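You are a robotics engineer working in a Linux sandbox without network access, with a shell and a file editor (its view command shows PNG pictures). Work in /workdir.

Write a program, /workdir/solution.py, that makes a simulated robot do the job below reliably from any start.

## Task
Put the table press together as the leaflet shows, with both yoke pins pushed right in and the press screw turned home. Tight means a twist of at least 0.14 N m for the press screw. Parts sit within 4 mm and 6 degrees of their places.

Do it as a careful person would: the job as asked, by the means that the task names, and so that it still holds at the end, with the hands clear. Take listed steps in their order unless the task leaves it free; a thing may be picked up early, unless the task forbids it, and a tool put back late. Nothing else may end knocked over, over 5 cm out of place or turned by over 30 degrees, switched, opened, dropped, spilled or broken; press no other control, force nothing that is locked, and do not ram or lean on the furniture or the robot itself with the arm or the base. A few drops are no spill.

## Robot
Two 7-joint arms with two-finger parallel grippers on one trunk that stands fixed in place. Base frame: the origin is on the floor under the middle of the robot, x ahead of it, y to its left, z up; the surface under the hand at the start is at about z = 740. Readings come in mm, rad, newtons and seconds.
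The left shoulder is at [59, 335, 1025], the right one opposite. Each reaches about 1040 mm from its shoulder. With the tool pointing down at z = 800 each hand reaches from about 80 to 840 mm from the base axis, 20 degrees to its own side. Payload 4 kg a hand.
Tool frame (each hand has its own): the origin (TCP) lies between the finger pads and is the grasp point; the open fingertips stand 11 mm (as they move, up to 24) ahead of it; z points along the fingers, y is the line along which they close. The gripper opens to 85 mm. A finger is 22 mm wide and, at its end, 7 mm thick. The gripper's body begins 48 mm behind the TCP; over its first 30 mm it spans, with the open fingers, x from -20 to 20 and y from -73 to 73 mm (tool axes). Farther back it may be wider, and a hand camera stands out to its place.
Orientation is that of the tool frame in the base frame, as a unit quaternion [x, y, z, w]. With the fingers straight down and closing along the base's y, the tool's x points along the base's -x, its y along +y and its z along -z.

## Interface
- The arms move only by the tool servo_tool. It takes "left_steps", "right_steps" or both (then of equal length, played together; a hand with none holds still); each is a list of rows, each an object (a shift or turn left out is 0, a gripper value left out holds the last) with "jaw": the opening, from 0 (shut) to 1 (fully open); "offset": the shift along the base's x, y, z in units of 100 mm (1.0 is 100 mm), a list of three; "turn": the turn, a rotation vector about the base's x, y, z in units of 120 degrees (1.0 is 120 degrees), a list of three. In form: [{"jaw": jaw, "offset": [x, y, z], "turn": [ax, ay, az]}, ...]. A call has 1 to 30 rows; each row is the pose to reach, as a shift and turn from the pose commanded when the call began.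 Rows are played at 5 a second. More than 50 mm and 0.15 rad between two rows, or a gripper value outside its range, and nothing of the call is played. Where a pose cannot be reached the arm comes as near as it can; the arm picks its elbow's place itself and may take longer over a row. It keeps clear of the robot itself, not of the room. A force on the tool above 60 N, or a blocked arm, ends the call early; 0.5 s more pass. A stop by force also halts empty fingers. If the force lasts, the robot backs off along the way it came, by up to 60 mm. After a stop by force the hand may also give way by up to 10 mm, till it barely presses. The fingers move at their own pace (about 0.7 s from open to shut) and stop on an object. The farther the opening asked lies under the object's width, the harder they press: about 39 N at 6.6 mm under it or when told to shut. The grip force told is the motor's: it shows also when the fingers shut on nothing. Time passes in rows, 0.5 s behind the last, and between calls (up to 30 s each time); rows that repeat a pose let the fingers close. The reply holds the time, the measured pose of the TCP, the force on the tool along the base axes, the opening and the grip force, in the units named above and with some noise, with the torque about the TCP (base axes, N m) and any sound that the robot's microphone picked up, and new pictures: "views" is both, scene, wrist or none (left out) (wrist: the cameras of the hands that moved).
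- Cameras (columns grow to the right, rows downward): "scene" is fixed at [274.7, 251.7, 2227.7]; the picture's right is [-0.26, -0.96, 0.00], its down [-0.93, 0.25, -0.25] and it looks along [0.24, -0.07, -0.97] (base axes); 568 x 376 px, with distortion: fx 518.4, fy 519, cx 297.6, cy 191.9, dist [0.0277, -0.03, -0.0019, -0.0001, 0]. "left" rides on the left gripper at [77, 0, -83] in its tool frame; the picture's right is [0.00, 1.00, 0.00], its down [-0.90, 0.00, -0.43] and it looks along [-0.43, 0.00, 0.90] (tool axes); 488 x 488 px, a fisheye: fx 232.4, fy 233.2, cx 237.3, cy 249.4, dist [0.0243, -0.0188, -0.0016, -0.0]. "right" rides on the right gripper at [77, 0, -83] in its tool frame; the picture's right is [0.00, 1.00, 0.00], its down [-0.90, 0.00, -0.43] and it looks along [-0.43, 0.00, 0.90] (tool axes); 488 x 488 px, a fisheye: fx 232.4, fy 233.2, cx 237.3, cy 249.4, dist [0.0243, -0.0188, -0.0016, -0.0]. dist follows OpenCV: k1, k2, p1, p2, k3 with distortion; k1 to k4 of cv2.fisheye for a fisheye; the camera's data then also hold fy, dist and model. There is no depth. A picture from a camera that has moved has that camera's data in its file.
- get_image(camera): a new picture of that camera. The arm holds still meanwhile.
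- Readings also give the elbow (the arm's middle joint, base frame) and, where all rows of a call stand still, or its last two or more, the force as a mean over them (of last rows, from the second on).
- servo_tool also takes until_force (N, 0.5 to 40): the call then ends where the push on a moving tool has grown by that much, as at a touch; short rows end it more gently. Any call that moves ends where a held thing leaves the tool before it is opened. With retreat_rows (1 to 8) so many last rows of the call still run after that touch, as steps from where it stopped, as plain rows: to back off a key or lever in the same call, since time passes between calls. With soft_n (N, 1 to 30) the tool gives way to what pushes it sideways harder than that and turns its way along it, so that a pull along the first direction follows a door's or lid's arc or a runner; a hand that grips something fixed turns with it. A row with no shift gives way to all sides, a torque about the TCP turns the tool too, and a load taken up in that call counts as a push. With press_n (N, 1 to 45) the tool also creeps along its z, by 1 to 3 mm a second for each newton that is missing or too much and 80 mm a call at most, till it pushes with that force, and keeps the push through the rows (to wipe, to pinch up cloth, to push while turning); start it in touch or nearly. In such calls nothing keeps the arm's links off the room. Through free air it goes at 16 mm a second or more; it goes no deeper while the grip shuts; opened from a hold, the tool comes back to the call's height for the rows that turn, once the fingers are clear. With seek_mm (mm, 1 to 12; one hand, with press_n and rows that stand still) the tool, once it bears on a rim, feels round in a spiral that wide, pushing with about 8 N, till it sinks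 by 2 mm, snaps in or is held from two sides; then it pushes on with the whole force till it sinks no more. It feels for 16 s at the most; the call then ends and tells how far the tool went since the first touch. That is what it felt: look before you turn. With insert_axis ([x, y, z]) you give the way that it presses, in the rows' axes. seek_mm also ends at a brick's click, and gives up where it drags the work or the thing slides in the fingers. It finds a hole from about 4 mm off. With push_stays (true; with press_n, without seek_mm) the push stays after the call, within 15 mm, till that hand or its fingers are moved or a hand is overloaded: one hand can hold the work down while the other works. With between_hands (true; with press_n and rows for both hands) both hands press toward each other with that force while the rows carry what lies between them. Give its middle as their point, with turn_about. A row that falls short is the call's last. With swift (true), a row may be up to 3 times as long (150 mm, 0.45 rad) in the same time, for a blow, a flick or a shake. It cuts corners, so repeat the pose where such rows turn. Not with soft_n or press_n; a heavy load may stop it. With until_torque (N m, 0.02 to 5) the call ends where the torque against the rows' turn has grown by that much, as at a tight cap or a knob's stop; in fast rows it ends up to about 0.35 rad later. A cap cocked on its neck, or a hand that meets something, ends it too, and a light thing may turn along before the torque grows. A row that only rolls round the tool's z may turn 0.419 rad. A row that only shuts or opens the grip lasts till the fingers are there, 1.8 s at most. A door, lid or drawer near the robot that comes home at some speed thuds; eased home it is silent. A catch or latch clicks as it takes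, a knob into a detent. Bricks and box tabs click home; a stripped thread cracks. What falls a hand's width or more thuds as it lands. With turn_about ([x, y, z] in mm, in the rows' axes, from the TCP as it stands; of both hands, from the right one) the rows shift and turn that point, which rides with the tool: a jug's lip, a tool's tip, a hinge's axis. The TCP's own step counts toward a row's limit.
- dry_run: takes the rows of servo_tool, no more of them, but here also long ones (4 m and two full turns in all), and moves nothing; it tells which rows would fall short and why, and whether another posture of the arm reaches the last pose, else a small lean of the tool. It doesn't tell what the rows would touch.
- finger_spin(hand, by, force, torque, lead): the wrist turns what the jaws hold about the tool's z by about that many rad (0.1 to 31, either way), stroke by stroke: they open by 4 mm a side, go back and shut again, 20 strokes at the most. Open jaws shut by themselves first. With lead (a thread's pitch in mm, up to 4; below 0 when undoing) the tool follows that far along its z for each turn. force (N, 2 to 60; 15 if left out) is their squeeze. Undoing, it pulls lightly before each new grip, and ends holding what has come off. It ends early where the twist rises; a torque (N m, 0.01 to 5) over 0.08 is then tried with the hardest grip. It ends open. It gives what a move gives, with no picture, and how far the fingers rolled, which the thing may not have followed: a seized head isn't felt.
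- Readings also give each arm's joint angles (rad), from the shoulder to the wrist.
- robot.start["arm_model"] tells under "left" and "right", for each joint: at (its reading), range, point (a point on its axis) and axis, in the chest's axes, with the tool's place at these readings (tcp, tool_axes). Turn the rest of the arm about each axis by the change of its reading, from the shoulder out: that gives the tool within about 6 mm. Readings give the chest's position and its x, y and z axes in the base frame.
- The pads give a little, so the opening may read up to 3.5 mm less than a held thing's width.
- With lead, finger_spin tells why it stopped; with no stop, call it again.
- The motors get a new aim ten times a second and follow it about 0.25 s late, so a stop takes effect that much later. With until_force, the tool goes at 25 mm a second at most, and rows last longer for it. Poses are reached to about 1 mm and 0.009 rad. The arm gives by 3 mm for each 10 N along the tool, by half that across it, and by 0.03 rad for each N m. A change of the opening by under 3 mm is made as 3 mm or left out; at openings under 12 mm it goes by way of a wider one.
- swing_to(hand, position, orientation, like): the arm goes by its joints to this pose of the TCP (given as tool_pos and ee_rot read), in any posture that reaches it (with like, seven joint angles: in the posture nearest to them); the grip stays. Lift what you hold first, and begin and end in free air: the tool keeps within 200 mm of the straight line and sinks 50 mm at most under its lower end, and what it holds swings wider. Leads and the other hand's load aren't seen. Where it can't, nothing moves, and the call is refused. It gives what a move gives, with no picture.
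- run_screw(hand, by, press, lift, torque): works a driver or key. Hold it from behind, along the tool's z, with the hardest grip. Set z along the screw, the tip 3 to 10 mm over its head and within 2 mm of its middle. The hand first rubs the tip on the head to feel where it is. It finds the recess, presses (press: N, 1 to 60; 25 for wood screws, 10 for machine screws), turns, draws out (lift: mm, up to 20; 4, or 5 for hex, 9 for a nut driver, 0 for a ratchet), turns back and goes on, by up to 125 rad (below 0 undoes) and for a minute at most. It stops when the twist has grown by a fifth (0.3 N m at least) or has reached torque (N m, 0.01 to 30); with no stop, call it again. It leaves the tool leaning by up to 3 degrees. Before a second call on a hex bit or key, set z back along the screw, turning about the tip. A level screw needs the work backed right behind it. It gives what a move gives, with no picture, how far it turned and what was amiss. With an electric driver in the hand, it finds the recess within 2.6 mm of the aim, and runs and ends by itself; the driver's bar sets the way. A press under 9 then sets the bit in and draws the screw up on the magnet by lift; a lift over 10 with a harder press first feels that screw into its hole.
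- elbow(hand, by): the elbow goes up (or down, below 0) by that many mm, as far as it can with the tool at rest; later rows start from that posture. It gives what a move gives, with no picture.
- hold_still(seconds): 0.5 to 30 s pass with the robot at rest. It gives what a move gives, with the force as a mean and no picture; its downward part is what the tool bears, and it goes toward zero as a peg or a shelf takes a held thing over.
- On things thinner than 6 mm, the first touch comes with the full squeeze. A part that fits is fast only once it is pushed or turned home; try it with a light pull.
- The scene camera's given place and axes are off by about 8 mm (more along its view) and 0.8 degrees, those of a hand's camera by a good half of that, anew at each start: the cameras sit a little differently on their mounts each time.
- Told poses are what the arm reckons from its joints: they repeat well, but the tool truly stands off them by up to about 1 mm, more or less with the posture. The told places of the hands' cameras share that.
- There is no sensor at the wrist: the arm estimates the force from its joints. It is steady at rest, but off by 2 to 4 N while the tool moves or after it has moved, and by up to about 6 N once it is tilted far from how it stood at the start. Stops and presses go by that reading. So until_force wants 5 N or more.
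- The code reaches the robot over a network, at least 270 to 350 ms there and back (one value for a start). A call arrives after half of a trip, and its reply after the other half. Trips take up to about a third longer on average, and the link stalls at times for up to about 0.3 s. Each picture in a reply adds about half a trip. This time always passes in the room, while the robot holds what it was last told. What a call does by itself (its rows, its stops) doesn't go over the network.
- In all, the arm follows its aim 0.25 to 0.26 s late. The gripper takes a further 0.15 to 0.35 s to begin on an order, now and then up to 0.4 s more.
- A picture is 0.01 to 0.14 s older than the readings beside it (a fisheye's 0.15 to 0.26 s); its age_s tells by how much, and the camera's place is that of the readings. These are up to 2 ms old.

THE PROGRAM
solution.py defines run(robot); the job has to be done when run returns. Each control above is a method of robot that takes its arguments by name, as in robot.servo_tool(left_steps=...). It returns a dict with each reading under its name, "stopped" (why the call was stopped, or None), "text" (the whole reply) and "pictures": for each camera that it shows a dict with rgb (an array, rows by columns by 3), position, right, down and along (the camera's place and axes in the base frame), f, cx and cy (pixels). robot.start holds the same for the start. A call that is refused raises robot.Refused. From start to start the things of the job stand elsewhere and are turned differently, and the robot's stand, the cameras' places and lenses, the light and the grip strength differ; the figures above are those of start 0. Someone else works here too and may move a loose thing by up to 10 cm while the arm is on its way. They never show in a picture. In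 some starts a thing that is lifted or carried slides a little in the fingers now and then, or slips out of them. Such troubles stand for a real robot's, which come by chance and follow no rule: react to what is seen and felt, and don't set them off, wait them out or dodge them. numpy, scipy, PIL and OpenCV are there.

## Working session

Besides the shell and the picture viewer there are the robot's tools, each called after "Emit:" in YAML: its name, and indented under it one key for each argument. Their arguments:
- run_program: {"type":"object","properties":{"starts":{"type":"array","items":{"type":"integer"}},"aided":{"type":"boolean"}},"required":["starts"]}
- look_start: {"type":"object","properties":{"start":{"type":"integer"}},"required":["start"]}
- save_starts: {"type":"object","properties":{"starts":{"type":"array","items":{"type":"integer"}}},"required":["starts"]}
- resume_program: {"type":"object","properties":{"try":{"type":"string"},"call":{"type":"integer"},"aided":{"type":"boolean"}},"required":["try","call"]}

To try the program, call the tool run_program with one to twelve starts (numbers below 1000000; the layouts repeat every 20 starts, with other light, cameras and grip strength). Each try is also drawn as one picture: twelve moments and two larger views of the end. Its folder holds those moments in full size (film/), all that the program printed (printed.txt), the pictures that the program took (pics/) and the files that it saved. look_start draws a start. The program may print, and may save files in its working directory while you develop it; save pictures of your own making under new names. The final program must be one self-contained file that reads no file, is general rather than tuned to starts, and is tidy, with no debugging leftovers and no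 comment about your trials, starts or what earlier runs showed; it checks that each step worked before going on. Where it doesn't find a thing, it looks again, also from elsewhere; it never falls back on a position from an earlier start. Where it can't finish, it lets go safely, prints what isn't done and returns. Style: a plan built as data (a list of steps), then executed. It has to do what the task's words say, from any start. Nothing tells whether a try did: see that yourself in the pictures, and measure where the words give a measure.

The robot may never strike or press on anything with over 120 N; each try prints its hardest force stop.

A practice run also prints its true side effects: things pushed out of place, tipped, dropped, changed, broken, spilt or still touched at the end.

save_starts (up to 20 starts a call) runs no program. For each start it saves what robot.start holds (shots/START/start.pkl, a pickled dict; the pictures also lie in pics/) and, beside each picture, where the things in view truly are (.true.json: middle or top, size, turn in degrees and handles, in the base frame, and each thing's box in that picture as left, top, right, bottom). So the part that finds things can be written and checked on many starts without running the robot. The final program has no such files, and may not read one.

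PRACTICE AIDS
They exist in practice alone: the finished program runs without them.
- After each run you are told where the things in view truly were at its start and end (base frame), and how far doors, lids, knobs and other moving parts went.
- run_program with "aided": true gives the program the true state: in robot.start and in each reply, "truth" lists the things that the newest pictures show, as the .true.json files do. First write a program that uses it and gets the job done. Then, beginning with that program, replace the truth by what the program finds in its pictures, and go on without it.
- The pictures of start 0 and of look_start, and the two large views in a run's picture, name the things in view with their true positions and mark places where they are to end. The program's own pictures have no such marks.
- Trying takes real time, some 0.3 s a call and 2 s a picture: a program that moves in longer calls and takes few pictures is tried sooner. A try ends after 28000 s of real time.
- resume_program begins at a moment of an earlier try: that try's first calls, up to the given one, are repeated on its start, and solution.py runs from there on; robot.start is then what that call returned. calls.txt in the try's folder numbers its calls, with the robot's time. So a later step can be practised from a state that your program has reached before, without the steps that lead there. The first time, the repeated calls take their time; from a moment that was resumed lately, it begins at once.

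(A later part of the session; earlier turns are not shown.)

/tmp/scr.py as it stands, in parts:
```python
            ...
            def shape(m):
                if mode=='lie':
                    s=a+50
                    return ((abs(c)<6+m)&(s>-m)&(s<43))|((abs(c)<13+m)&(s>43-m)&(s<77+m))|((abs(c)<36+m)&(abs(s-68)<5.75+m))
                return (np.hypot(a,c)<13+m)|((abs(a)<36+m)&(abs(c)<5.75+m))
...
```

Emit:
run_program:
  starts: [148,149,150,151,152,153,154,155,156,157,158,159]

```text
start 148: the program ran to its end; ended at 1599 s after 660 calls; force stops 0; side effects: none; picture: runs/033_start148/film.png
truly, at the start (base frame, mm): oak stave middle [422.0, 277.0, 796.0], turned -91.0 degrees; oak stave middle [464.0, 276.0, 796.0], turned -91.0 degrees; oak stave middle [506.0, 276.0, 796.0], turned -91.0 degrees; oak stave middle [548.0, 275.0, 796.0], turned -91.0 degrees; oak stave middle [590.0, 275.0, 796.0], turned -91.0 degrees; oak stave middle [632.0, 274.0, 796.0], turned -91.0 degrees; oak stave middle [452.0, -170.0, 796.0], turned -92.0 degrees; oak stave middle [494.0, -172.0, 796.0], turned -92.0 degrees; oak stave middle [536.0, -173.0, 796.0], turned -92.0 degrees; oak stave middle [578.0, -175.0, 796.0], turned -92.0 degrees; oak stave middle [620.0, -177.0, 796.0], turned -92.0 degrees; oak stave middle [662.0, -178.0, 796.0], turned -92.0 degrees; yoke pin middle [463.0, -259.0, 758.0], turned -112.0 degrees; yoke pin middle [447.0, -300.0, 758.0], turned -112.0 degrees; top hoop middle [442.0, 446.0, 749.0], turned 101.0 degrees; pressing plate middle [651.0, 477.0, 787.0], turned 55.0 degrees
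truly, at the end (base frame, mm): oak stave middle [596.0, 52.0, 835.0], turned -60.0 degrees; oak stave middle [484.0, 52.0, 835.0], turned 60.0 degrees; oak stave middle [508.0, 76.0, 835.0], turned -150.0 degrees; oak stave middle [604.0, 20.0, 835.0], turned -90.0 degrees; oak stave middle [540.0, -44.0, 835.0], turned 0.0 degrees; oak stave middle [476.0, 20.0, 835.0], turned 90.0 degrees; oak stave middle [572.0, -35.0, 835.0], turned 30.0 degrees; oak stave middle [540.0, 84.0, 835.0], turned 180.0 degrees; oak stave middle [485.0, -12.0, 835.0], turned -60.0 degrees; oak stave middle [508.0, -35.0, 835.0], turned -30.0 degrees; oak stave middle [595.0, -12.0, 835.0], turned 60.0 degrees; yoke pin middle [523.0, 136.0, 786.0], turned -91.0 degrees; yoke pin middle [523.0, -96.0, 786.0], turned -89.0 degrees; top hoop middle [540.0, 20.0, 879.0], turned -78.0 degrees; pressing plate middle [541.0, 17.0, 854.0], turned -39.0 degrees; press yoke middle [540.0, 21.0, 858.0], turned 90.0 degrees
put the hoop over the staves: the hoop slipped out of the left hand
the press is assembled

start 149: the program ran to its end; ended at 1266 s after 543 calls; force stops 0; side effects: none; picture: runs/033_start149/film.png
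truly, at the start (base frame, mm): oak stave middle [372.0, 270.0, 796.0], turned -77.0 degrees; oak stave middle [413.0, 279.0, 796.0], turned -77.0 degrees; oak stave middle [454.0, 288.0, 796.0], turned -77.0 degrees; oak stave middle [495.0, 297.0, 796.0], turned -77.0 degrees; oak stave middle [536.0, 306.0, 796.0], turned -77.0 degrees; oak stave middle [577.0, 315.0, 796.0], turned -77.0 degrees; oak stave middle [350.0, -126.0, 796.0], turned -88.0 degrees; oak stave middle [392.0, -125.0, 796.0], turned -88.0 degrees; oak stave middle [434.0, -123.0, 796.0], turned -88.0 degrees; oak stave middle [476.0, -121.0, 796.0], turned -88.0 degrees; oak stave middle [518.0, -120.0, 796.0], turned -88.0 degrees; oak stave middle [560.0, -118.0, 796.0], turned -88.0 degrees; yoke pin middle [366.0, -228.0, 758.0], turned -115.0 degrees; yoke pin middle [348.0, -268.0, 758.0], turned -115.0 degrees; top hoop middle [386.0, 538.0, 749.0], turned 33.0 degrees; pressing plate middle [643.0, 460.0, 787.0], turned 47.0 degrees
truly, at the end (base frame, mm): oak stave middle [384.0, 38.0, 835.0], turned -60.0 degrees; oak stave middle [408.0, 15.0, 835.0], turned -30.0 degrees; oak stave middle [385.0, 102.0, 835.0], turned -120.0 degrees; oak stave middle [504.0, 70.0, 835.0], turned -90.0 degrees; oak stave middle [440.0, 6.0, 835.0], turned 0.0 degrees; oak stave middle [376.0, 70.0, 835.0], turned -90.0 degrees; oak stave middle [495.0, 38.0, 835.0], turned -120.0 degrees; oak stave middle [495.0, 102.0, 835.0], turned -60.0 degrees; oak stave middle [408.0, 126.0, 835.0], turned 31.0 degrees; oak stave middle [440.0, 134.0, 835.0], turned 180.0 degrees; yoke pin middle [423.0, -46.0, 786.0], turned -89.0 degrees; yoke pin middle [423.0, 186.0, 786.0], turned -90.0 degrees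; top hoop middle [440.0, 70.0, 879.0], turned 34.0 degrees; pressing plate middle [439.0, 69.0, 854.0], turned -43.0 degrees; press yoke middle [440.0, 70.0, 859.0], turned 90.0 degrees; press screw middle [440.0, 70.0, 942.0], turned -160.0 degrees
the press is assembled

start 150: the program ran to its end; ended at 1313 s after 557 calls; force stops 0; side effects: none; picture: runs/033_start150/film.png
truly, at the start (base frame, mm): oak stave middle [439.0, 388.0, 796.0], turned -119.0 degrees; oak stave middle [476.0, 368.0, 796.0], turned -119.0 degrees; oak stave middle [513.0, 347.0, 796.0], turned -119.0 degrees; oak stave middle [549.0, 327.0, 796.0], turned -119.0 degrees; oak stave middle [586.0, 307.0, 796.0], turned -119.0 degrees; oak stave middle [623.0, 286.0, 796.0], turned -119.0 degrees; oak stave middle [409.0, -96.0, 796.0], turned -87.0 degrees; oak stave middle [451.0, -94.0, 796.0], turned -87.0 degrees; oak stave middle [493.0, -91.0, 796.0], turned -87.0 degrees; oak stave middle [535.0, -89.0, 796.0], turned -87.0 degrees; oak stave middle [577.0, -87.0, 796.0], turned -87.0 degrees; oak stave middle [619.0, -84.0, 796.0], turned -87.0 degrees; yoke pin middle [341.0, -170.0, 758.0], turned -81.0 degrees; yoke pin middle [347.0, -213.0, 758.0], turned -81.0 degrees; top hoop middle [418.0, 546.0, 749.0], turned 19.0 degrees; pressing plate middle [611.0, 540.0, 787.0], turned -171.0 degrees
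truly, at the end (base frame, mm): oak stave middle [408.0, 65.0, 835.0], turned -30.0 degrees; oak stave middle [495.0, 152.0, 835.0], turned -60.0 degrees; oak stave middle [472.0, 65.0, 835.0], turned 30.0 degrees; oak stave middle [495.0, 88.0, 835.0], turned 60.0 degrees; oak stave middle [504.0, 120.0, 835.0], turned -90.0 degrees; oak stave middle [440.0, 56.0, 835.0], turned 0.0 degrees; oak stave middle [472.0, 176.0, 835.0], turned -29.0 degrees; oak stave middle [408.0, 175.0, 835.0], turned -150.0 degrees; oak stave middle [440.0, 184.0, 835.0], turned -180.0 degrees; yoke pin middle [423.0, 236.0, 786.0], turned -90.0 degrees; yoke pin middle [423.0, 4.0, 786.0], turned -89.0 degrees; top hoop middle [440.0, 120.0, 879.0], turned 79.0 degrees; pressing plate middle [439.0, 120.0, 854.0], turned -171.0 degrees; press yoke middle [440.0, 121.0, 858.0], turned 90.0 degrees; press screw middle [440.0, 121.0, 942.0], turned -167.0 degrees; yoke stand middle [456.0, -333.0, 755.0], turned -3.0 degrees
the press is assembled

start 151: the program ran to its end; ended at 1416 s after 567 calls; force stops 0; side effects: none; picture: runs/033_start151/film.png
truly, at the start (base frame, mm): oak stave middle [392.0, 360.0, 796.0], turned -88.0 degrees; oak stave middle [434.0, 362.0, 796.0], turned -88.0 degrees; oak stave middle [476.0, 364.0, 796.0], turned -88.0 degrees; oak stave middle [518.0, 365.0, 796.0], turned -88.0 degrees; oak stave middle [560.0, 367.0, 796.0], turned -88.0 degrees; oak stave middle [602.0, 368.0, 796.0], turned -88.0 degrees; oak stave middle [375.0, -33.0, 796.0], turned -89.0 degrees; oak stave middle [417.0, -32.0, 796.0], turned -89.0 degrees; oak stave middle [459.0, -31.0, 796.0], turned -89.0 degrees; oak stave middle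 [501.0, -30.0, 796.0], turned -89.0 degrees; oak stave middle [543.0, -29.0, 796.0], turned -89.0 degrees; oak stave middle [585.0, -28.0, 796.0], turned -89.0 degrees; yoke pin middle [478.0, -119.0, 758.0], turned -103.0 degrees; yoke pin middle [468.0, -161.0, 758.0], turned -103.0 degrees; top hoop middle [435.0, 551.0, 749.0], turned -73.0 degrees; pressing plate middle [621.0, 537.0, 787.0], turned 158.0 degrees
truly, at the end (base frame, mm): oak stave middle [546.0, 202.0, 835.0], turned -60.0 degrees; oak stave middle [554.0, 170.0, 835.0], turned 90.0 degrees; oak stave middle [522.0, 225.0, 835.0], turned -30.0 degrees; oak stave middle [458.0, 226.0, 835.0], turned -150.0 degrees; oak stave middle [545.0, 138.0, 835.0], turned 60.0 degrees; oak stave middle [490.0, 234.0, 835.0], turned 0.0 degrees; oak stave middle [490.0, 106.0, 835.0], turned 0.0 degrees; oak stave middle [458.0, 114.0, 835.0], turned 150.0 degrees; oak stave middle [426.0, 170.0, 835.0], turned -90.0 degrees; oak stave middle [435.0, 202.0, 835.0], turned -120.0 degrees; oak stave middle [522.0, 115.0, 835.0], turned -150.0 degrees; yoke pin middle [473.0, 286.0, 786.0], turned -90.0 degrees; yoke pin middle [473.0, 54.0, 786.0], turned -89.0 degrees; top hoop middle [491.0, 170.0, 879.0], turned -73.0 degrees; pressing plate middle [492.0, 170.0, 854.0], turned 160.0 degrees; press yoke middle [490.0, 170.0, 858.0], turned 90.0 degrees
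stand the yoke in its sockets: the yoke slipped out of the right hand
the press is assembled

start 152: the program ran to its end; ended at 2469 s after 869 calls; force stops 0; side effects: none; picture: runs/033_start152/film.png
truly, at the start (base frame, mm): oak stave middle [471.0, 295.0, 796.0], turned -76.0 degrees; oak stave middle [511.0, 305.0, 796.0], turned -76.0 degrees; oak stave middle [552.0, 316.0, 796.0], turned -76.0 degrees; oak stave middle [593.0, 326.0, 796.0], turned -76.0 degrees; oak stave middle [633.0, 336.0, 796.0], turned -76.0 degrees; oak stave middle [674.0, 347.0, 796.0], turned -76.0 degrees; oak stave middle [467.0, -135.0, 796.0], turned -84.0 degrees; oak stave middle [509.0, -131.0, 796.0], turned -84.0 degrees; oak stave middle [551.0, -126.0, 796.0], turned -84.0 degrees; oak stave middle [593.0, -122.0, 796.0], turned -84.0 degrees; oak stave middle [635.0, -118.0, 796.0], turned -84.0 degrees; oak stave middle [676.0, -114.0, 796.0], turned -84.0 degrees; yoke pin middle [555.0, -232.0, 758.0], turned -100.0 degrees; yoke pin middle [547.0, -276.0, 758.0], turned -100.0 degrees; top hoop middle [506.0, 542.0, 749.0], turned -118.0 degrees; pressing plate middle [724.0, 478.0, 787.0], turned 18.0 degrees
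truly, at the end (base frame, mm): oak stave middle [622.0, 126.0, 835.0], turned -30.0 degrees; oak stave middle [645.0, 102.0, 835.0], turned -60.0 degrees; oak stave middle [655.0, 70.0, 835.0], turned 90.0 degrees; oak stave middle [622.0, 15.0, 835.0], turned 30.0 degrees; oak stave middle [535.0, 39.0, 835.0], turned -60.0 degrees; oak stave middle [646.0, 38.0, 835.0], turned 60.0 degrees; oak stave middle [559.0, 16.0, 835.0], turned -30.0 degrees; oak stave middle [535.0, 102.0, 835.0], turned 60.0 degrees; oak stave middle [590.0, 7.0, 835.0], turned 0.0 degrees; oak stave middle [527.0, 70.0, 835.0], turned 90.0 degrees; yoke pin middle [573.0, 186.0, 786.0], turned -92.0 degrees; yoke pin middle [573.0, -46.0, 786.0], turned -90.0 degrees; top hoop middle [593.0, 71.0, 879.0], turned -89.0 degrees; pressing plate middle [588.0, 68.0, 854.0], turned -73.0 degrees; press yoke middle [588.0, 70.0, 859.0], turned 90.0 degrees; press screw middle [620.0, 70.0, 909.0], turned 87.0 degrees
put the press screw into the nut: the press screw is felt -3.9 mm off its place
put the press screw into the nut: the press screw is not where it was
put the press screw into the nut: the press screw is not where it was
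put the press screw into the nut: the press screw is not where it was
put the press screw into the nut: the press screw is not where it was
put the press screw into the nut: the fingers missed the press screw: they stood 0.0 mm apart
put the press screw into the nut: the fingers missed the press screw: they stood 0.0 mm apart
not done: put the press screw into the nut; turn the press screw home

start 153: the program ran to its end; ended at 1298 s after 540 calls; force stops 0; side effects: none; picture: runs/033_start153/film.png
truly, at the start (base frame, mm): oak stave middle [351.0, 382.0, 796.0], turned -94.0 degrees; oak stave middle [393.0, 379.0, 796.0], turned -94.0 degrees; oak stave middle [435.0, 376.0, 796.0], turned -94.0 degrees; oak stave middle [476.0, 372.0, 796.0], turned -94.0 degrees; oak stave middle [518.0, 369.0, 796.0], turned -94.0 degrees; oak stave middle [560.0, 366.0, 796.0], turned -94.0 degrees; oak stave middle [264.0, -16.0, 796.0], turned -90.0 degrees; oak stave middle [306.0, -16.0, 796.0], turned -90.0 degrees; oak stave middle [348.0, -17.0, 796.0], turned -90.0 degrees; oak stave middle [390.0, -17.0, 796.0], turned -90.0 degrees; oak stave middle [432.0, -17.0, 796.0], turned -90.0 degrees; oak stave middle [474.0, -18.0, 796.0], turned -90.0 degrees; yoke pin middle [337.0, -84.0, 758.0], turned -85.0 degrees; yoke pin middle [340.0, -128.0, 758.0], turned -85.0 degrees; top hoop middle [314.0, 600.0, 749.0], turned 1.0 degrees; pressing plate middle [476.0, 512.0, 787.0], turned 8.0 degrees
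truly, at the end (base frame, mm): oak stave middle [445.0, 138.0, 835.0], turned 61.0 degrees; oak stave middle [422.0, 225.0, 835.0], turned -31.0 degrees; oak stave middle [358.0, 114.0, 835.0], turned -30.0 degrees; oak stave middle [422.0, 114.0, 835.0], turned -150.0 degrees; oak stave middle [445.0, 202.0, 835.0], turned -60.0 degrees; oak stave middle [390.0, 106.0, 835.0], turned 1.0 degrees; oak stave middle [334.0, 138.0, 835.0], turned -60.0 degrees; oak stave middle [358.0, 225.0, 835.0], turned -150.0 degrees; oak stave middle [326.0, 170.0, 835.0], turned -90.0 degrees; oak stave middle [335.0, 202.0, 835.0], turned -120.0 degrees; oak stave middle [454.0, 170.0, 835.0], turned -90.0 degrees; oak stave middle [390.0, 233.0, 835.0], turned 0.0 degrees; yoke pin middle [373.0, 285.0, 786.0], turned -90.0 degrees; yoke pin middle [373.0, 54.0, 786.0], turned -90.0 degrees; top hoop middle [390.0, 168.0, 879.0], turned 1.0 degrees; pressing plate middle [392.0, 168.0, 854.0], turned 8.0 degrees
the press is assembled

start 154: the program ran to its end; ended at 1552 s after 614 calls; force stops 0; side effects: none; picture: runs/033_start154/film.png
truly, at the start (base frame, mm): oak stave middle [594.0, 258.0, 796.0], turned -88.0 degrees; oak stave middle [636.0, 260.0, 796.0], turned -88.0 degrees; oak stave middle [678.0, 261.0, 796.0], turned -88.0 degrees; oak stave middle [719.0, 263.0, 796.0], turned -88.0 degrees; oak stave middle [761.0, 265.0, 796.0], turned -88.0 degrees; oak stave middle [803.0, 267.0, 796.0], turned -88.0 degrees; oak stave middle [467.0, -164.0, 796.0], turned -86.0 degrees; oak stave middle [509.0, -161.0, 796.0], turned -86.0 degrees; oak stave middle [551.0, -158.0, 796.0], turned -86.0 degrees; oak stave middle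 [593.0, -155.0, 796.0], turned -86.0 degrees; oak stave middle [635.0, -152.0, 796.0], turned -86.0 degrees; oak stave middle [677.0, -149.0, 796.0], turned -86.0 degrees; yoke pin middle [567.0, -231.0, 758.0], turned -89.0 degrees; yoke pin middle [568.0, -275.0, 758.0], turned -89.0 degrees; top hoop middle [531.0, 496.0, 749.0], turned 155.0 degrees; pressing plate middle [733.0, 437.0, 787.0], turned 75.0 degrees
truly, at the end (base frame, mm): oak stave middle [645.0, 102.0, 835.0], turned -60.0 degrees; oak stave middle [645.0, 38.0, 835.0], turned 60.0 degrees; oak stave middle [654.0, 70.0, 835.0], turned 90.0 degrees; oak stave middle [622.0, 15.0, 835.0], turned -150.0 degrees; oak stave middle [558.0, 14.0, 835.0], turned -30.0 degrees; oak stave middle [590.0, 6.0, 835.0], turned 0.0 degrees; yoke pin middle [573.0, 186.0, 786.0], turned -90.0 degrees; yoke pin middle [573.0, -46.0, 786.0], turned -89.0 degrees; top hoop middle [590.0, 70.0, 879.0], turned -27.0 degrees; pressing plate middle [590.0, 67.0, 854.0], turned -17.0 degrees; press yoke middle [590.0, 70.0, 858.0], turned 90.0 degrees; press screw middle [590.0, 70.0, 942.0], turned 167.0 degrees; yoke stand middle [613.0, -374.0, 755.0], turned -8.0 degrees
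the press is assembled

start 155: the program ran to its end; ended at 1382 s after 566 calls; force stops 0; side effects: none; picture: runs/033_start155/film.png
truly, at the start (base frame, mm): oak stave middle [422.0, 358.0, 796.0], turned -80.0 degrees; oak stave middle [464.0, 365.0, 796.0], turned -80.0 degrees; oak stave middle [505.0, 372.0, 796.0], turned -80.0 degrees; oak stave middle [546.0, 379.0, 796.0], turned -80.0 degrees; oak stave middle [588.0, 386.0, 796.0], turned -80.0 degrees; oak stave middle [629.0, 393.0, 796.0], turned -80.0 degrees; oak stave middle [419.0, -67.0, 796.0], turned -92.0 degrees; oak stave middle [461.0, -69.0, 796.0], turned -92.0 degrees; oak stave middle [503.0, -70.0, 796.0], turned -92.0 degrees; oak stave middle [545.0, -72.0, 796.0], turned -92.0 degrees; oak stave middle [587.0, -73.0, 796.0], turned -92.0 degrees; oak stave middle [629.0, -75.0, 796.0], turned -92.0 degrees; yoke pin middle [500.0, -178.0, 758.0], turned -59.0 degrees; yoke pin middle [523.0, -215.0, 758.0], turned -59.0 degrees; top hoop middle [639.0, 581.0, 749.0], turned -35.0 degrees; pressing plate middle [715.0, 115.0, 787.0], turned 157.0 degrees
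truly, at the end (base frame, mm): oak stave middle [572.0, 176.0, 835.0], turned -30.0 degrees; oak stave middle [508.0, 176.0, 835.0], turned -150.0 degrees; oak stave middle [595.0, 88.0, 835.0], turned 60.0 degrees; oak stave middle [540.0, 184.0, 835.0], turned 0.0 degrees; oak stave middle [540.0, 56.0, 835.0], turned -180.0 degrees; oak stave middle [485.0, 88.0, 835.0], turned 120.0 degrees; oak stave middle [484.0, 152.0, 835.0], turned -120.0 degrees; oak stave middle [572.0, 65.0, 835.0], turned -150.0 degrees; oak stave middle [508.0, 65.0, 835.0], turned 150.0 degrees; oak stave middle [476.0, 120.0, 835.0], turned -90.0 degrees; yoke pin middle [523.0, 4.0, 786.0], turned -90.0 degrees; yoke pin middle [523.0, 236.0, 786.0], turned -90.0 degrees; top hoop middle [540.0, 121.0, 879.0], turned -3.0 degrees; pressing plate middle [540.0, 120.0, 854.0], turned 66.0 degrees; press yoke middle [540.0, 120.0, 858.0], turned 90.0 degrees; press screw middle [540.0, 120.0, 942.0], turned -174.0 degrees
put the hoop over the staves: the fingers missed the hoop: they stood 0.0 mm apart
the press is assembled

start 156: the program ran to its end; ended at 1394 s after 594 calls; force stops 0; side effects: none; picture: runs/033_start156/film.png
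truly, at the start (base frame, mm): oak stave middle [372.0, 328.0, 796.0], turned -95.0 degrees; oak stave middle [414.0, 325.0, 796.0], turned -95.0 degrees; oak stave middle [455.0, 321.0, 796.0], turned -95.0 degrees; oak stave middle [497.0, 318.0, 796.0], turned -95.0 degrees; oak stave middle [539.0, 314.0, 796.0], turned -95.0 degrees; oak stave middle [581.0, 311.0, 796.0], turned -95.0 degrees; oak stave middle [451.0, -95.0, 796.0], turned -70.0 degrees; oak stave middle [490.0, -80.0, 796.0], turned -70.0 degrees; oak stave middle [530.0, -66.0, 796.0], turned -70.0 degrees; oak stave middle [569.0, -51.0, 796.0], turned -70.0 degrees; oak stave middle [608.0, -37.0, 796.0], turned -70.0 degrees; oak stave middle [648.0, -22.0, 796.0], turned -70.0 degrees; yoke pin middle [444.0, -177.0, 758.0], turned -107.0 degrees; yoke pin middle [431.0, -219.0, 758.0], turned -107.0 degrees; top hoop middle [453.0, 580.0, 749.0], turned 9.0 degrees; pressing plate middle [626.0, 450.0, 787.0], turned -104.0 degrees
truly, at the end (base frame, mm): oak stave middle [522.0, 176.0, 835.0], turned -30.0 degrees; oak stave middle [434.0, 152.0, 835.0], turned -120.0 degrees; oak stave middle [545.0, 152.0, 835.0], turned -60.0 degrees; oak stave middle [554.0, 120.0, 835.0], turned 90.0 degrees; oak stave middle [458.0, 176.0, 835.0], turned -150.0 degrees; oak stave middle [490.0, 184.0, 835.0], turned 0.0 degrees; oak stave middle [490.0, 56.0, 835.0], turned 0.0 degrees; oak stave middle [545.0, 88.0, 835.0], turned 60.0 degrees; oak stave middle [435.0, 88.0, 835.0], turned -60.0 degrees; oak stave middle [426.0, 120.0, 835.0], turned -90.0 degrees; yoke pin middle [473.0, 236.0, 786.0], turned -89.0 degrees; yoke pin middle [473.0, 5.0, 786.0], turned -89.0 degrees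; top hoop middle [490.0, 120.0, 879.0], turned -116.0 degrees; pressing plate middle [489.0, 119.0, 854.0], turned 166.0 degrees; press yoke middle [490.0, 120.0, 858.0], turned 90.0 degrees; press screw middle [490.0, 120.0, 942.0], turned -162.0 degrees
put the hoop over the staves: the hoop slipped out of the left hand
the press is assembled

start 157: the program ran to its end; ended at 1424 s after 573 calls; force stops 0; side effects: none; picture: runs/033_start157/film.png
truly, at the start (base frame, mm): oak stave middle [342.0, 271.0, 796.0], turned -95.0 degrees; oak stave middle [384.0, 267.0, 796.0], turned -95.0 degrees; oak stave middle [425.0, 264.0, 796.0], turned -95.0 degrees; oak stave middle [467.0, 261.0, 796.0], turned -95.0 degrees; oak stave middle [509.0, 257.0, 796.0], turned -95.0 degrees; oak stave middle [551.0, 254.0, 796.0], turned -95.0 degrees; oak stave middle [323.0, -141.0, 796.0], turned -90.0 degrees; oak stave middle [365.0, -141.0, 796.0], turned -90.0 degrees; oak stave middle [407.0, -141.0, 796.0], turned -90.0 degrees; oak stave middle [449.0, -141.0, 796.0], turned -90.0 degrees; oak stave middle [491.0, -140.0, 796.0], turned -90.0 degrees; oak stave middle [533.0, -140.0, 796.0], turned -90.0 degrees; yoke pin middle [421.0, -224.0, 758.0], turned -100.0 degrees; yoke pin middle [414.0, -268.0, 758.0], turned -100.0 degrees; top hoop middle [399.0, 478.0, 749.0], turned -179.0 degrees; pressing plate middle [579.0, 476.0, 787.0], turned -2.0 degrees
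truly, at the end (base frame, mm): oak stave middle [495.0, 38.0, 835.0], turned 60.0 degrees; oak stave middle [408.0, 15.0, 835.0], turned -30.0 degrees; oak stave middle [504.0, 70.0, 835.0], turned -90.0 degrees; oak stave middle [440.0, 6.0, 835.0], turned 0.0 degrees; oak stave middle [472.0, 125.0, 835.0], turned -30.0 degrees; oak stave middle [385.0, 102.0, 835.0], turned 60.0 degrees; oak stave middle [408.0, 125.0, 835.0], turned 29.0 degrees; yoke pin middle [423.0, -45.0, 786.0], turned -90.0 degrees; yoke pin middle [423.0, 185.0, 786.0], turned -90.0 degrees; top hoop middle [440.0, 70.0, 879.0], turned -29.0 degrees; pressing plate middle [440.0, 68.0, 854.0], turned -90.0 degrees; press yoke middle [440.0, 70.0, 858.0], turned 90.0 degrees; press screw middle [440.0, 70.0, 942.0], turned 159.0 degrees; yoke stand middle [531.0, -401.0, 755.0], turned 9.0 degrees
the press is assembled

start 158: the program ran to its end; ended at 1287 s after 541 calls; force stops 0; side effects: none; picture: runs/033_start158/film.png
truly, at the start (base frame, mm): oak stave middle [345.0, 395.0, 796.0], turned -99.0 degrees; oak stave middle [386.0, 389.0, 796.0], turned -99.0 degrees; oak stave middle [428.0, 382.0, 796.0], turned -99.0 degrees; oak stave middle [469.0, 375.0, 796.0], turned -99.0 degrees; oak stave middle [511.0, 369.0, 796.0], turned -99.0 degrees; oak stave middle [552.0, 362.0, 796.0], turned -99.0 degrees; oak stave middle [329.0, -66.0, 796.0], turned -91.0 degrees; oak stave middle [371.0, -67.0, 796.0], turned -91.0 degrees; oak stave middle [413.0, -68.0, 796.0], turned -91.0 degrees; oak stave middle [455.0, -69.0, 796.0], turned -91.0 degrees; oak stave middle [497.0, -70.0, 796.0], turned -91.0 degrees; oak stave middle [539.0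, -71.0, 796.0], turned -91.0 degrees; yoke pin middle [415.0, -203.0, 758.0], turned -113.0 degrees; yoke pin middle [398.0, -244.0, 758.0], turned -113.0 degrees; top hoop middle [463.0, 568.0, 749.0], turned -25.0 degrees; pressing plate middle [577.0, 159.0, 787.0], turned 79.0 degrees
truly, at the end (base frame, mm): oak stave middle [472.0, 176.0, 835.0], turned -30.0 degrees; oak stave middle [440.0, 184.0, 835.0], turned 0.0 degrees; oak stave middle [408.0, 175.0, 835.0], turned -150.0 degrees; oak stave middle [504.0, 120.0, 835.0], turned -90.0 degrees; oak stave middle [440.0, 56.0, 835.0], turned 0.0 degrees; oak stave middle [385.0, 152.0, 835.0], turned -120.0 degrees; oak stave middle [496.0, 88.0, 835.0], turned -120.0 degrees; oak stave middle [385.0, 88.0, 835.0], turned -60.0 degrees; oak stave middle [408.0, 64.0, 835.0], turned 150.0 degrees; oak stave middle [376.0, 120.0, 835.0], turned -90.0 degrees; yoke pin middle [423.0, 235.0, 786.0], turned -90.0 degrees; yoke pin middle [423.0, 4.0, 786.0], turned -89.0 degrees; top hoop middle [440.0, 120.0, 879.0], turned -26.0 degrees; pressing plate middle [441.0, 119.0, 854.0], turned -11.0 degrees; press yoke middle [440.0, 120.0, 858.0], turned 90.0 degrees; press screw middle [440.0, 120.0, 942.0], turned -166.0 degrees
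the press is assembled

start 159: the program ran to its end; ended at 1386 s after 563 calls; force stops 0; side effects: none; picture: runs/033_start159/film.png
truly, at the start (base frame, mm): oak stave middle [426.0, 375.0, 796.0], turned -100.0 degrees; oak stave middle [467.0, 368.0, 796.0], turned -100.0 degrees; oak stave middle [509.0, 361.0, 796.0], turned -100.0 degrees; oak stave middle [550.0, 354.0, 796.0], turned -100.0 degrees; oak stave middle [592.0, 347.0, 796.0], turned -100.0 degrees; oak stave middle [633.0, 340.0, 796.0], turned -100.0 degrees; oak stave middle [369.0, -13.0, 796.0], turned -94.0 degrees; oak stave middle [411.0, -16.0, 796.0], turned -94.0 degrees; oak stave middle [453.0, -19.0, 796.0], turned -94.0 degrees; oak stave middle [494.0, -22.0, 796.0], turned -94.0 degrees; oak stave middle [536.0, -25.0, 796.0], turned -94.0 degrees; oak stave middle [578.0, -28.0, 796.0], turned -94.0 degrees; yoke pin middle [442.0, -121.0, 758.0], turned -99.0 degrees; yoke pin middle [435.0, -164.0, 758.0], turned -99.0 degrees; top hoop middle [409.0, 520.0, 749.0], turned 179.0 degrees; pressing plate middle [565.0, 485.0, 787.0], turned -173.0 degrees
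truly, at the end (base frame, mm): oak stave middle [458.0, 226.0, 835.0], turned -150.0 degrees; oak stave middle [522.0, 226.0, 835.0], turned -30.0 degrees; oak stave middle [522.0, 115.0, 835.0], turned 30.0 degrees; oak stave middle [545.0, 138.0, 835.0], turned 60.0 degrees; oak stave middle [490.0, 234.0, 835.0], turned 0.0 degrees; oak stave middle [434.0, 202.0, 835.0], turned -120.0 degrees; oak stave middle [458.0, 115.0, 835.0], turned 150.0 degrees; oak stave middle [435.0, 138.0, 835.0], turned 120.0 degrees; oak stave middle [426.0, 170.0, 835.0], turned -90.0 degrees; oak stave middle [490.0, 106.0, 835.0], turned -180.0 degrees; yoke pin middle [473.0, 286.0, 786.0], turned -90.0 degrees; yoke pin middle [473.0, 54.0, 786.0], turned -89.0 degrees; top hoop middle [490.0, 170.0, 879.0], turned -91.0 degrees; pressing plate middle [490.0, 170.0, 854.0], turned 98.0 degrees; press yoke middle [490.0, 171.0, 859.0], turned 90.0 degrees; press screw middle [490.0, 171.0, 942.0], turned 171.0 degrees
the press is assembled
```

```bash
cd /workdir && cmp solution.py bak/solution_033.py && ls runs/033_start152 runs/033_start152/film && ls runs/033_start152/pics | wc -l && wc -l runs/033_start152/calls.txt && sed -n 440,530p runs/033_start152/calls.txt | cut -c1-200
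```

```text
runs/033_start152:
calls.txt
film
film.png
pics
printed.txt
solution.py

runs/033_start152/film:
00_0s.png
01_61s.png
02_114s.png
03_232s.png
04_360s.png
05_555s.png
06_764s.png
07_967s.png
08_1196s.png
09_1653s.png
10_2058s.png
11_2469s.png
448
869 runs/033_start152/calls.txt
440 1082.5 s servo_tool
441 1083.5 s servo_tool
442 1086.9 s servo_tool
443 1088.3 s servo_tool
444 1090.0 s servo_tool
445 1091.0 s servo_tool
446 1094.4 s servo_tool
447 1095.8 s servo_tool
448 1097.4 s servo_tool
449 1098.4 s servo_tool
450 1101.8 s servo_tool
451 1103.2 s servo_tool
452 1104.8 s servo_tool
453 1105.8 s servo_tool
454 1109.2 s servo_tool
455 1110.7 s servo_tool
456 1112.3 s servo_tool
457 1113.4 s servo_tool
458 1114.4 s servo_tool
459 1116.6 s servo_tool
460 1117.6 s servo_tool
461 1121.2 s servo_tool
462 1122.6 s servo_tool
463 1123.6 s servo_tool
464 1127.2 s servo_tool
465 1128.6 s servo_tool
466 1129.6 s servo_tool
467 1133.2 s servo_tool
468 1134.6 s servo_tool
469 1135.6 s servo_tool
470 1139.1 s servo_tool
471 1140.5 s servo_tool
472 1141.5 s servo_tool
473 1145.1 s servo_tool
474 1146.8 s servo_tool
475 1147.8 s servo_tool
476 1151.4 s servo_tool
477 1153.0 s servo_tool
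478 1154.0 s servo_tool
479 1157.5 s servo_tool
480 1159.2 s servo_tool
481 1160.2 s servo_tool
482 1163.8 s servo_tool
483 1165.4 s servo_tool
484 1166.5 s servo_tool
485 1170.2 s servo_tool
486 1171.8 s servo_tool
487 1172.9 s servo_tool
488 1176.4 s servo_tool
489 1178.0 s servo_tool
490 1179.0 s servo_tool
491 1183.0 s servo_tool
492 1184.6 s servo_tool
493 1185.6 s servo_tool
494 1189.7 s servo_tool
495 1191.3 s servo_tool
496 1192.3 s servo_tool
497 1196.4 s servo_tool
498 1198.0 s servo_tool
499 1199.0 s servo_tool
500 1203.2 s servo_tool
501 1204.8 s servo_tool
502 1205.8 s servo_tool
503 1210.0 s servo_tool
504 1212.2 s servo_tool
505 1213.8 s servo_tool
506 1214.9 s servo_tool
507 1216.5 s servo_tool
508 1217.9 s servo_tool
509 1219.7 s servo_tool
510 1222.9 s servo_tool
511 1224.5 s servo_tool
512 1227.6 s servo_tool
513 1228.6 s servo_tool
514 1232.6 s servo_tool
515 1233.6 s servo_tool
516 1237.5 s servo_tool
517 1238.5 s servo_tool
518 1242.8 s servo_tool
519 1243.8 s servo_tool
520 1256.4 s servo_tool
521 1259.8 s servo_tool
522 1260.8 s servo_tool
523 1264.7 s servo_tool
524 1265.8 s servo_tool
525 1269.6 s servo_tool
526 1270.6 s servo_tool
527 1274.7 s servo_tool
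528 1275.7 s servo_tool
529 1287.2 s servo_tool
530 1289.6 s servo_tool
```

View /workdir/runs/033_start152/film.png

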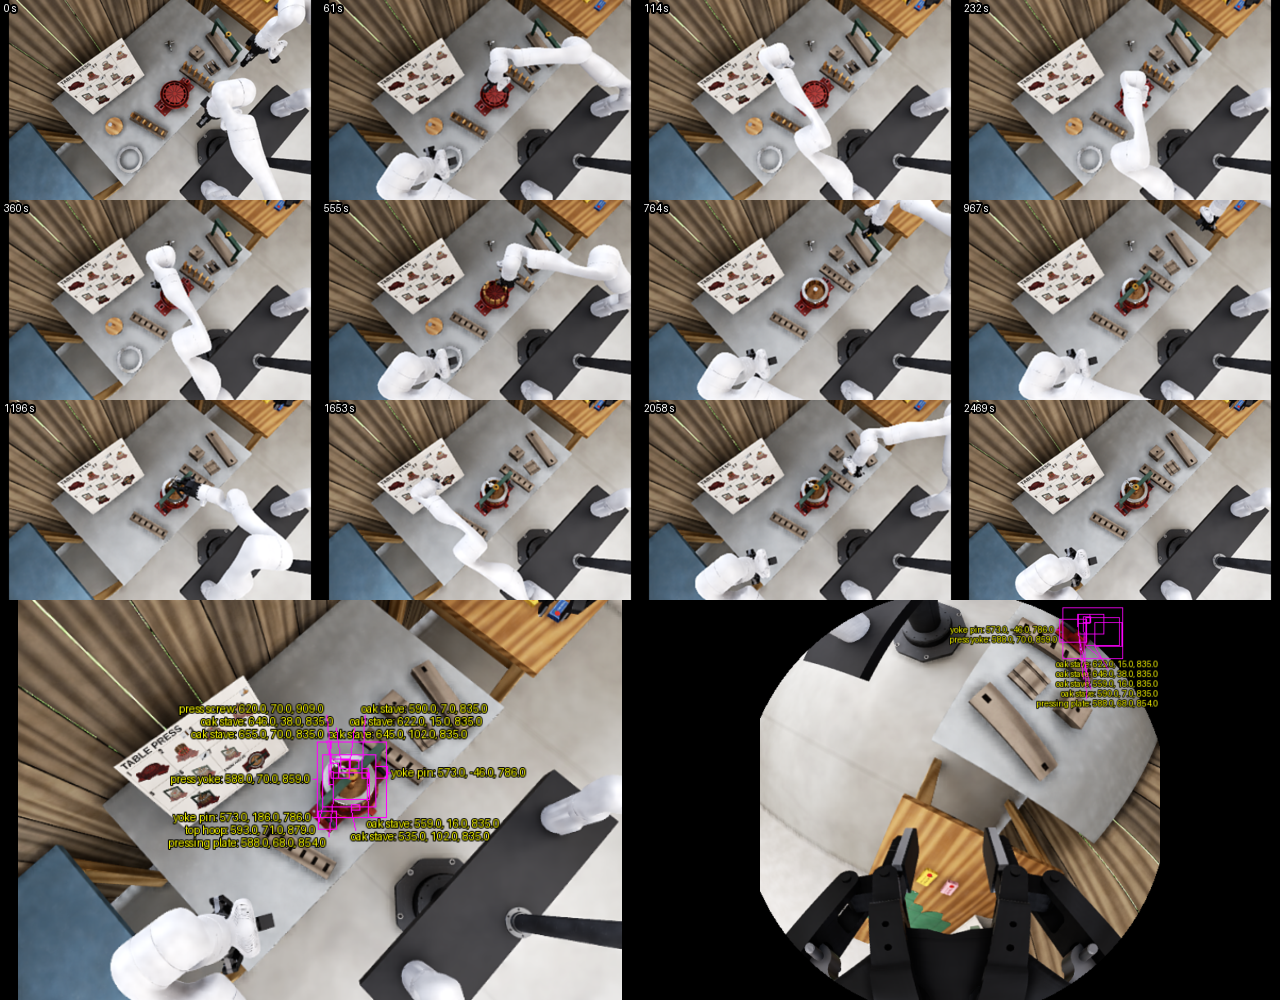

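```bash
cd /workdir && ls -ld --time-style=full-iso runs/033_start*/film.png | awk '{print $6,$7,$9}' | cut -c1-70; ls runs/033_start152/pics | grep png | awk -F_ '$1>=370 && $1<=545' | tr '\n' ' '; echo; sed -n 385,440p runs/033_start152/calls.txt | tr '\n' ';' | sed 's/servo_tool//g'; cat dev/mont.py
```

```text
1970-01-01 00:00:00.000000000 runs/033_start148/film.png
1970-01-01 00:00:00.000000000 runs/033_start149/film.png
1970-01-01 00:00:00.000000000 runs/033_start150/film.png
1970-01-01 00:00:00.000000000 runs/033_start151/film.png
1970-01-01 00:00:00.000000000 runs/033_start152/film.png
1970-01-01 00:00:00.000000000 runs/033_start153/film.png
1970-01-01 00:00:00.000000000 runs/033_start154/film.png
1970-01-01 00:00:00.000000000 runs/033_start155/film.png
1970-01-01 00:00:00.000000000 runs/033_start156/film.png
1970-01-01 00:00:00.000000000 runs/033_start157/film.png
1970-01-01 00:00:00.000000000 runs/033_start158/film.png
1970-01-01 00:00:00.000000000 runs/033_start159/film.png
380_right.png 387_right.png 402_left.png 408_left.png 422_left.png 428_left.png 443_right.png 445_right.png 447_right.png 449_right.png 454_left.png 465_left.png 467_left.png 469_left.png 472_left.png 474_left.png 482_left.png 514_left.png 
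385 897.6 s ;386 900.9 s ;387 902.6 s ;388 908.2 s ;389 913.2 s ;390 914.2 s ;391 918.4 s ;392 919.4 s ;393 923.6 s ;394 924.6 s ;395 929.5 s ;396 930.5 s ;397 966.8 s ;398 969.2 s ;399 976.6 s ;400 978.7 s ;401 981.7 s ;402 983.3 s ;403 984.3 s ;404 986.4 s ;405 991.8 s ;406 996.6 s ;407 998.4 s ;408 999.4 s ;409 1001.2 s ;410 1005.9 s ;411 1006.9 s ;412 1010.9 s ;413 1011.9 s ;414 1015.9 s ;415 1016.9 s ;416 1021.6 s ;417 1022.6 s ;418 1036.5 s ;419 1038.0 s ;420 1041.0 s ;421 1042.6 s ;422 1043.6 s ;423 1045.6 s ;424 1052.5 s ;425 1056.3 s ;426 1057.8 s elbow;427 1058.9 s ;428 1060.0 s ;429 1061.1 s ;430 1064.5 s ;431 1065.9 s ;432 1067.5 s ;433 1068.5 s ;434 1072.0 s ;435 1073.4 s ;436 1075.0 s ;437 1076.0 s ;438 1079.5 s ;439 1080.9 s ;440 1082.5 s ;import cv2,sys,numpy as np
def mont(ims,cols):
    h=max(i.shape[0] for i in ims); w=max(i.shape[1] for i in ims)
    rows=(len(ims)+cols-1)//cols
    out=np.zeros((rows*h,cols*w,3),np.uint8)
    for k,i in enumerate(ims):
        out[k//cols*h:k//cols*h+i.shape[0],k%cols*w:k%cols*w+i.shape[1]]=i
    return out
if __name__=='__main__':
    o=sys.argv[1]; cols=int(sys.argv[2]); sc=float(sys.argv[3])
    ims=[cv2.resize(cv2.imread(f),None,fx=sc,fy=sc,interpolation=cv2.INTER_CUBIC if sc>1 else cv2.INTER_AREA) for f in sys.argv[4:]]
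    cv2.imwrite(o,mont(ims,cols))
```

```bash
cd /workdir && python3 - <<'E'
import cv2,glob,numpy as np
ims=[]
for s in range(148,160):
    f=sorted(glob.glob(f'runs/033_start{s}/film/*.png'))[-1]
    im=cv2.imread(f)
    b,g,r=[im[...,k].astype(int) for k in range(3)]
    m=((r>1.9*g)&(r>1.9*b)&(r>70)).astype(np.float32)
    m=cv2.blur(m,(61,61)); y,x=np.unravel_index(m.argmax(),m.shape)
    h=im.shape[0]//6
    c=np.pad(im,((h,h),(h,h),(0,0)))[y:y+2*h,x:x+2*h]
    c=cv2.resize(c,(380,380),interpolation=cv2.INTER_CUBIC)
    cv2.putText(c,str(s),(5,25),0,0.9,(0,255,255),2); ims.append(c)
print(im.shape)
cv2.imwrite('v/end033.png',np.vstack([np.hstack(ims[i:i+4]) for i in (0,4,8)]))
E
```

```text
(400, 640, 3)
```

View /workdir/v/end033.png

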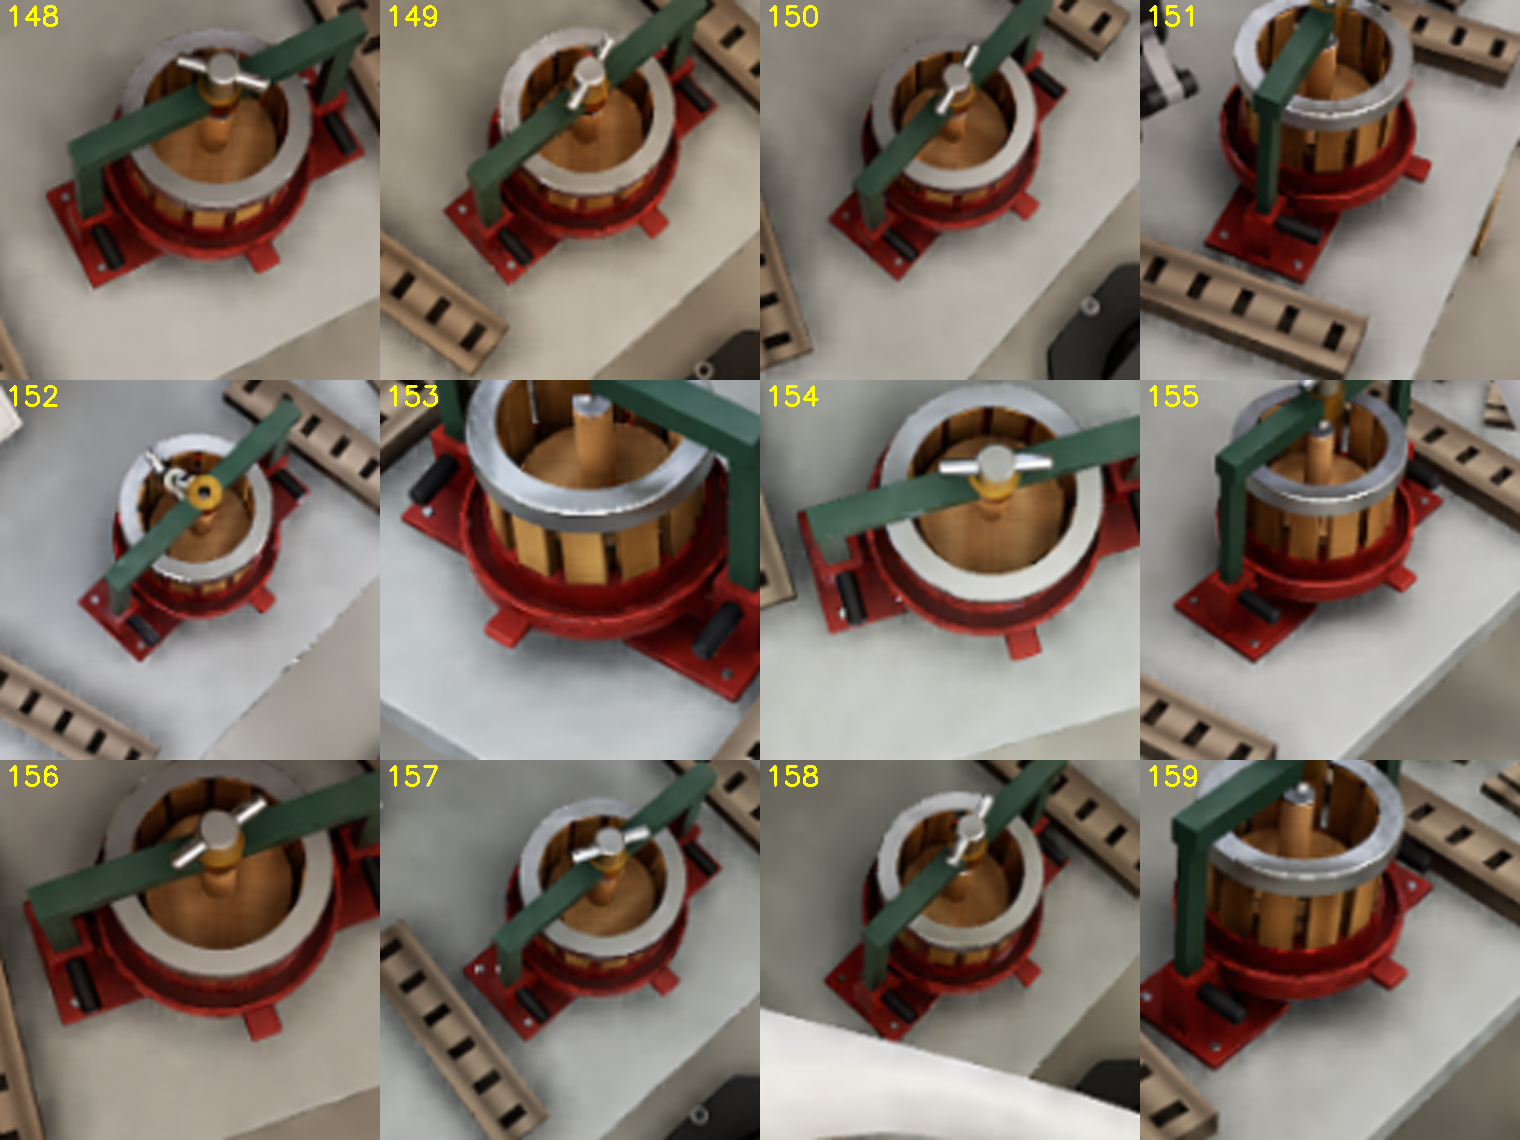

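```bash
cd /workdir && python3 dev/mont.py v/e2.png 2 1.3 $(ls runs/033_start151/film/* | tail -1) $(ls runs/033_start153/film/* | tail -1) && P=runs/033_start152/pics && python3 dev/mont.py v/p152.png 3 1.05 $P/402_left.png $P/408_left.png $P/422_left.png $P/428_left.png $P/454_left.png $P/514_left.png; ls $P | grep png | sort -n | tr '\n' ' ' | cut -c1-3000; cat $P/428_left.json
```

```text
000_left.png 000_right.png 000_scene.png 005_left.png 008_left.png 010_left.png 013_left.png 015_left.png 018_left.png 020_left.png 025_right.png 028_right.png 031_right.png 033_right.png 036_right.png 039_right.png 042_right.png 045_right.png 048_right.png 050_right.png 055_left.png 058_left.png 060_left.png 063_left.png 066_left.png 073_left.png 089_left.png 097_left.png 112_left.png 119_left.png 134_left.png 141_left.png 156_left.png 163_left.png 184_left.png 191_left.png 207_right.png 215_right.png 230_right.png 237_right.png 251_right.png 258_right.png 272_right.png 278_right.png 292_right.png 298_right.png 312_right.png 319_right.png 335_left.png 341_left.png 359_left.png 366_left.png 380_right.png 387_right.png 402_left.png 408_left.png 422_left.png 428_left.png 443_right.png 445_right.png 447_right.png 449_right.png 454_left.png 465_left.png 467_left.png 469_left.png 472_left.png 474_left.png 482_left.png 514_left.png 571_left.png 573_left.png 575_left.png 577_left.png 581_left.png 583_left.png 585_left.png 587_left.png 590_left.png 592_left.png 594_left.png 596_left.png 599_left.png 601_left.png 604_left.png 606_left.png 608_left.png 610_left.png 612_left.png 614_left.png 617_left.png 619_left.png 621_left.png 624_left.png 627_left.png 629_left.png 631_left.png 633_left.png 637_right.png 639_right.png 641_right.png 643_right.png 646_right.png 648_right.png 650_right.png 652_right.png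 654_right.png 657_right.png 659_right.png 661_right.png 663_right.png 667_left.png 670_left.png 672_left.png 674_left.png 676_left.png 678_left.png 680_left.png 682_left.png 685_left.png 687_left.png 689_left.png 691_left.png 695_left.png 697_left.png 699_left.png 701_left.png 705_right.png 707_right.png 709_right.png 711_right.png 713_right.png 715_right.png 717_right.png 719_right.png 721_right.png 725_right.png 727_right.png 729_right.png 731_right.png 734_right.png 736_right.png 738_right.png 740_right.png 744_left.png 746_left.png 748_left.png 750_left.png 753_left.png 755_left.png 757_left.png 759_left.png 762_left.png 764_left.png 766_left.png 768_left.png 771_left.png 773_left.png 775_left.png 777_left.png 782_right.png 784_right.png 786_right.png 788_right.png 791_right.png 794_right.png 796_right.png 798_right.png 800_right.png 803_right.png 805_right.png 807_right.png 809_right.png 813_right.png 815_right.png 817_right.png 819_right.png 823_left.png 825_left.png 827_left.png 829_left.png 831_left.png 833_left.png 835_left.png 837_left.png 840_left.png 842_left.png 845_left.png 847_left.png 850_left.png 852_left.png 854_left.png 856_left.png 860_right.png 862_right.png 864_right.png 866_right.png 868_right.png 870_right.png 872_right.png 874_right.png 876_right.png 880_right.png 882_right.png 884_right.png 886_right.png 890_left.png 892_left.png 894_left.png 896_left.png 898_left.png 906_left.png 908_left.png 910_left.png 912_left.png 914_left.png 922_left.png 924_left.png 927_left.png 929_left.png 932_left.png 934_left.png 936_left.png 938_left.pn
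{"position": [403.5, -74.4, 861.6], "right": [-0.0074, 0.9415, 0.337], "down": [0.7607, -0.2134, 0.613], "along": [0.6491, 0.2608, -0.7146], "f": 232.4, "cx": 237.3, "cy": 249.4, "fy": 233.2, "dist": [0.0243, -0.0188, -0.0016, -0.0], "model": "fisheye", "age_s": 0.204}
```

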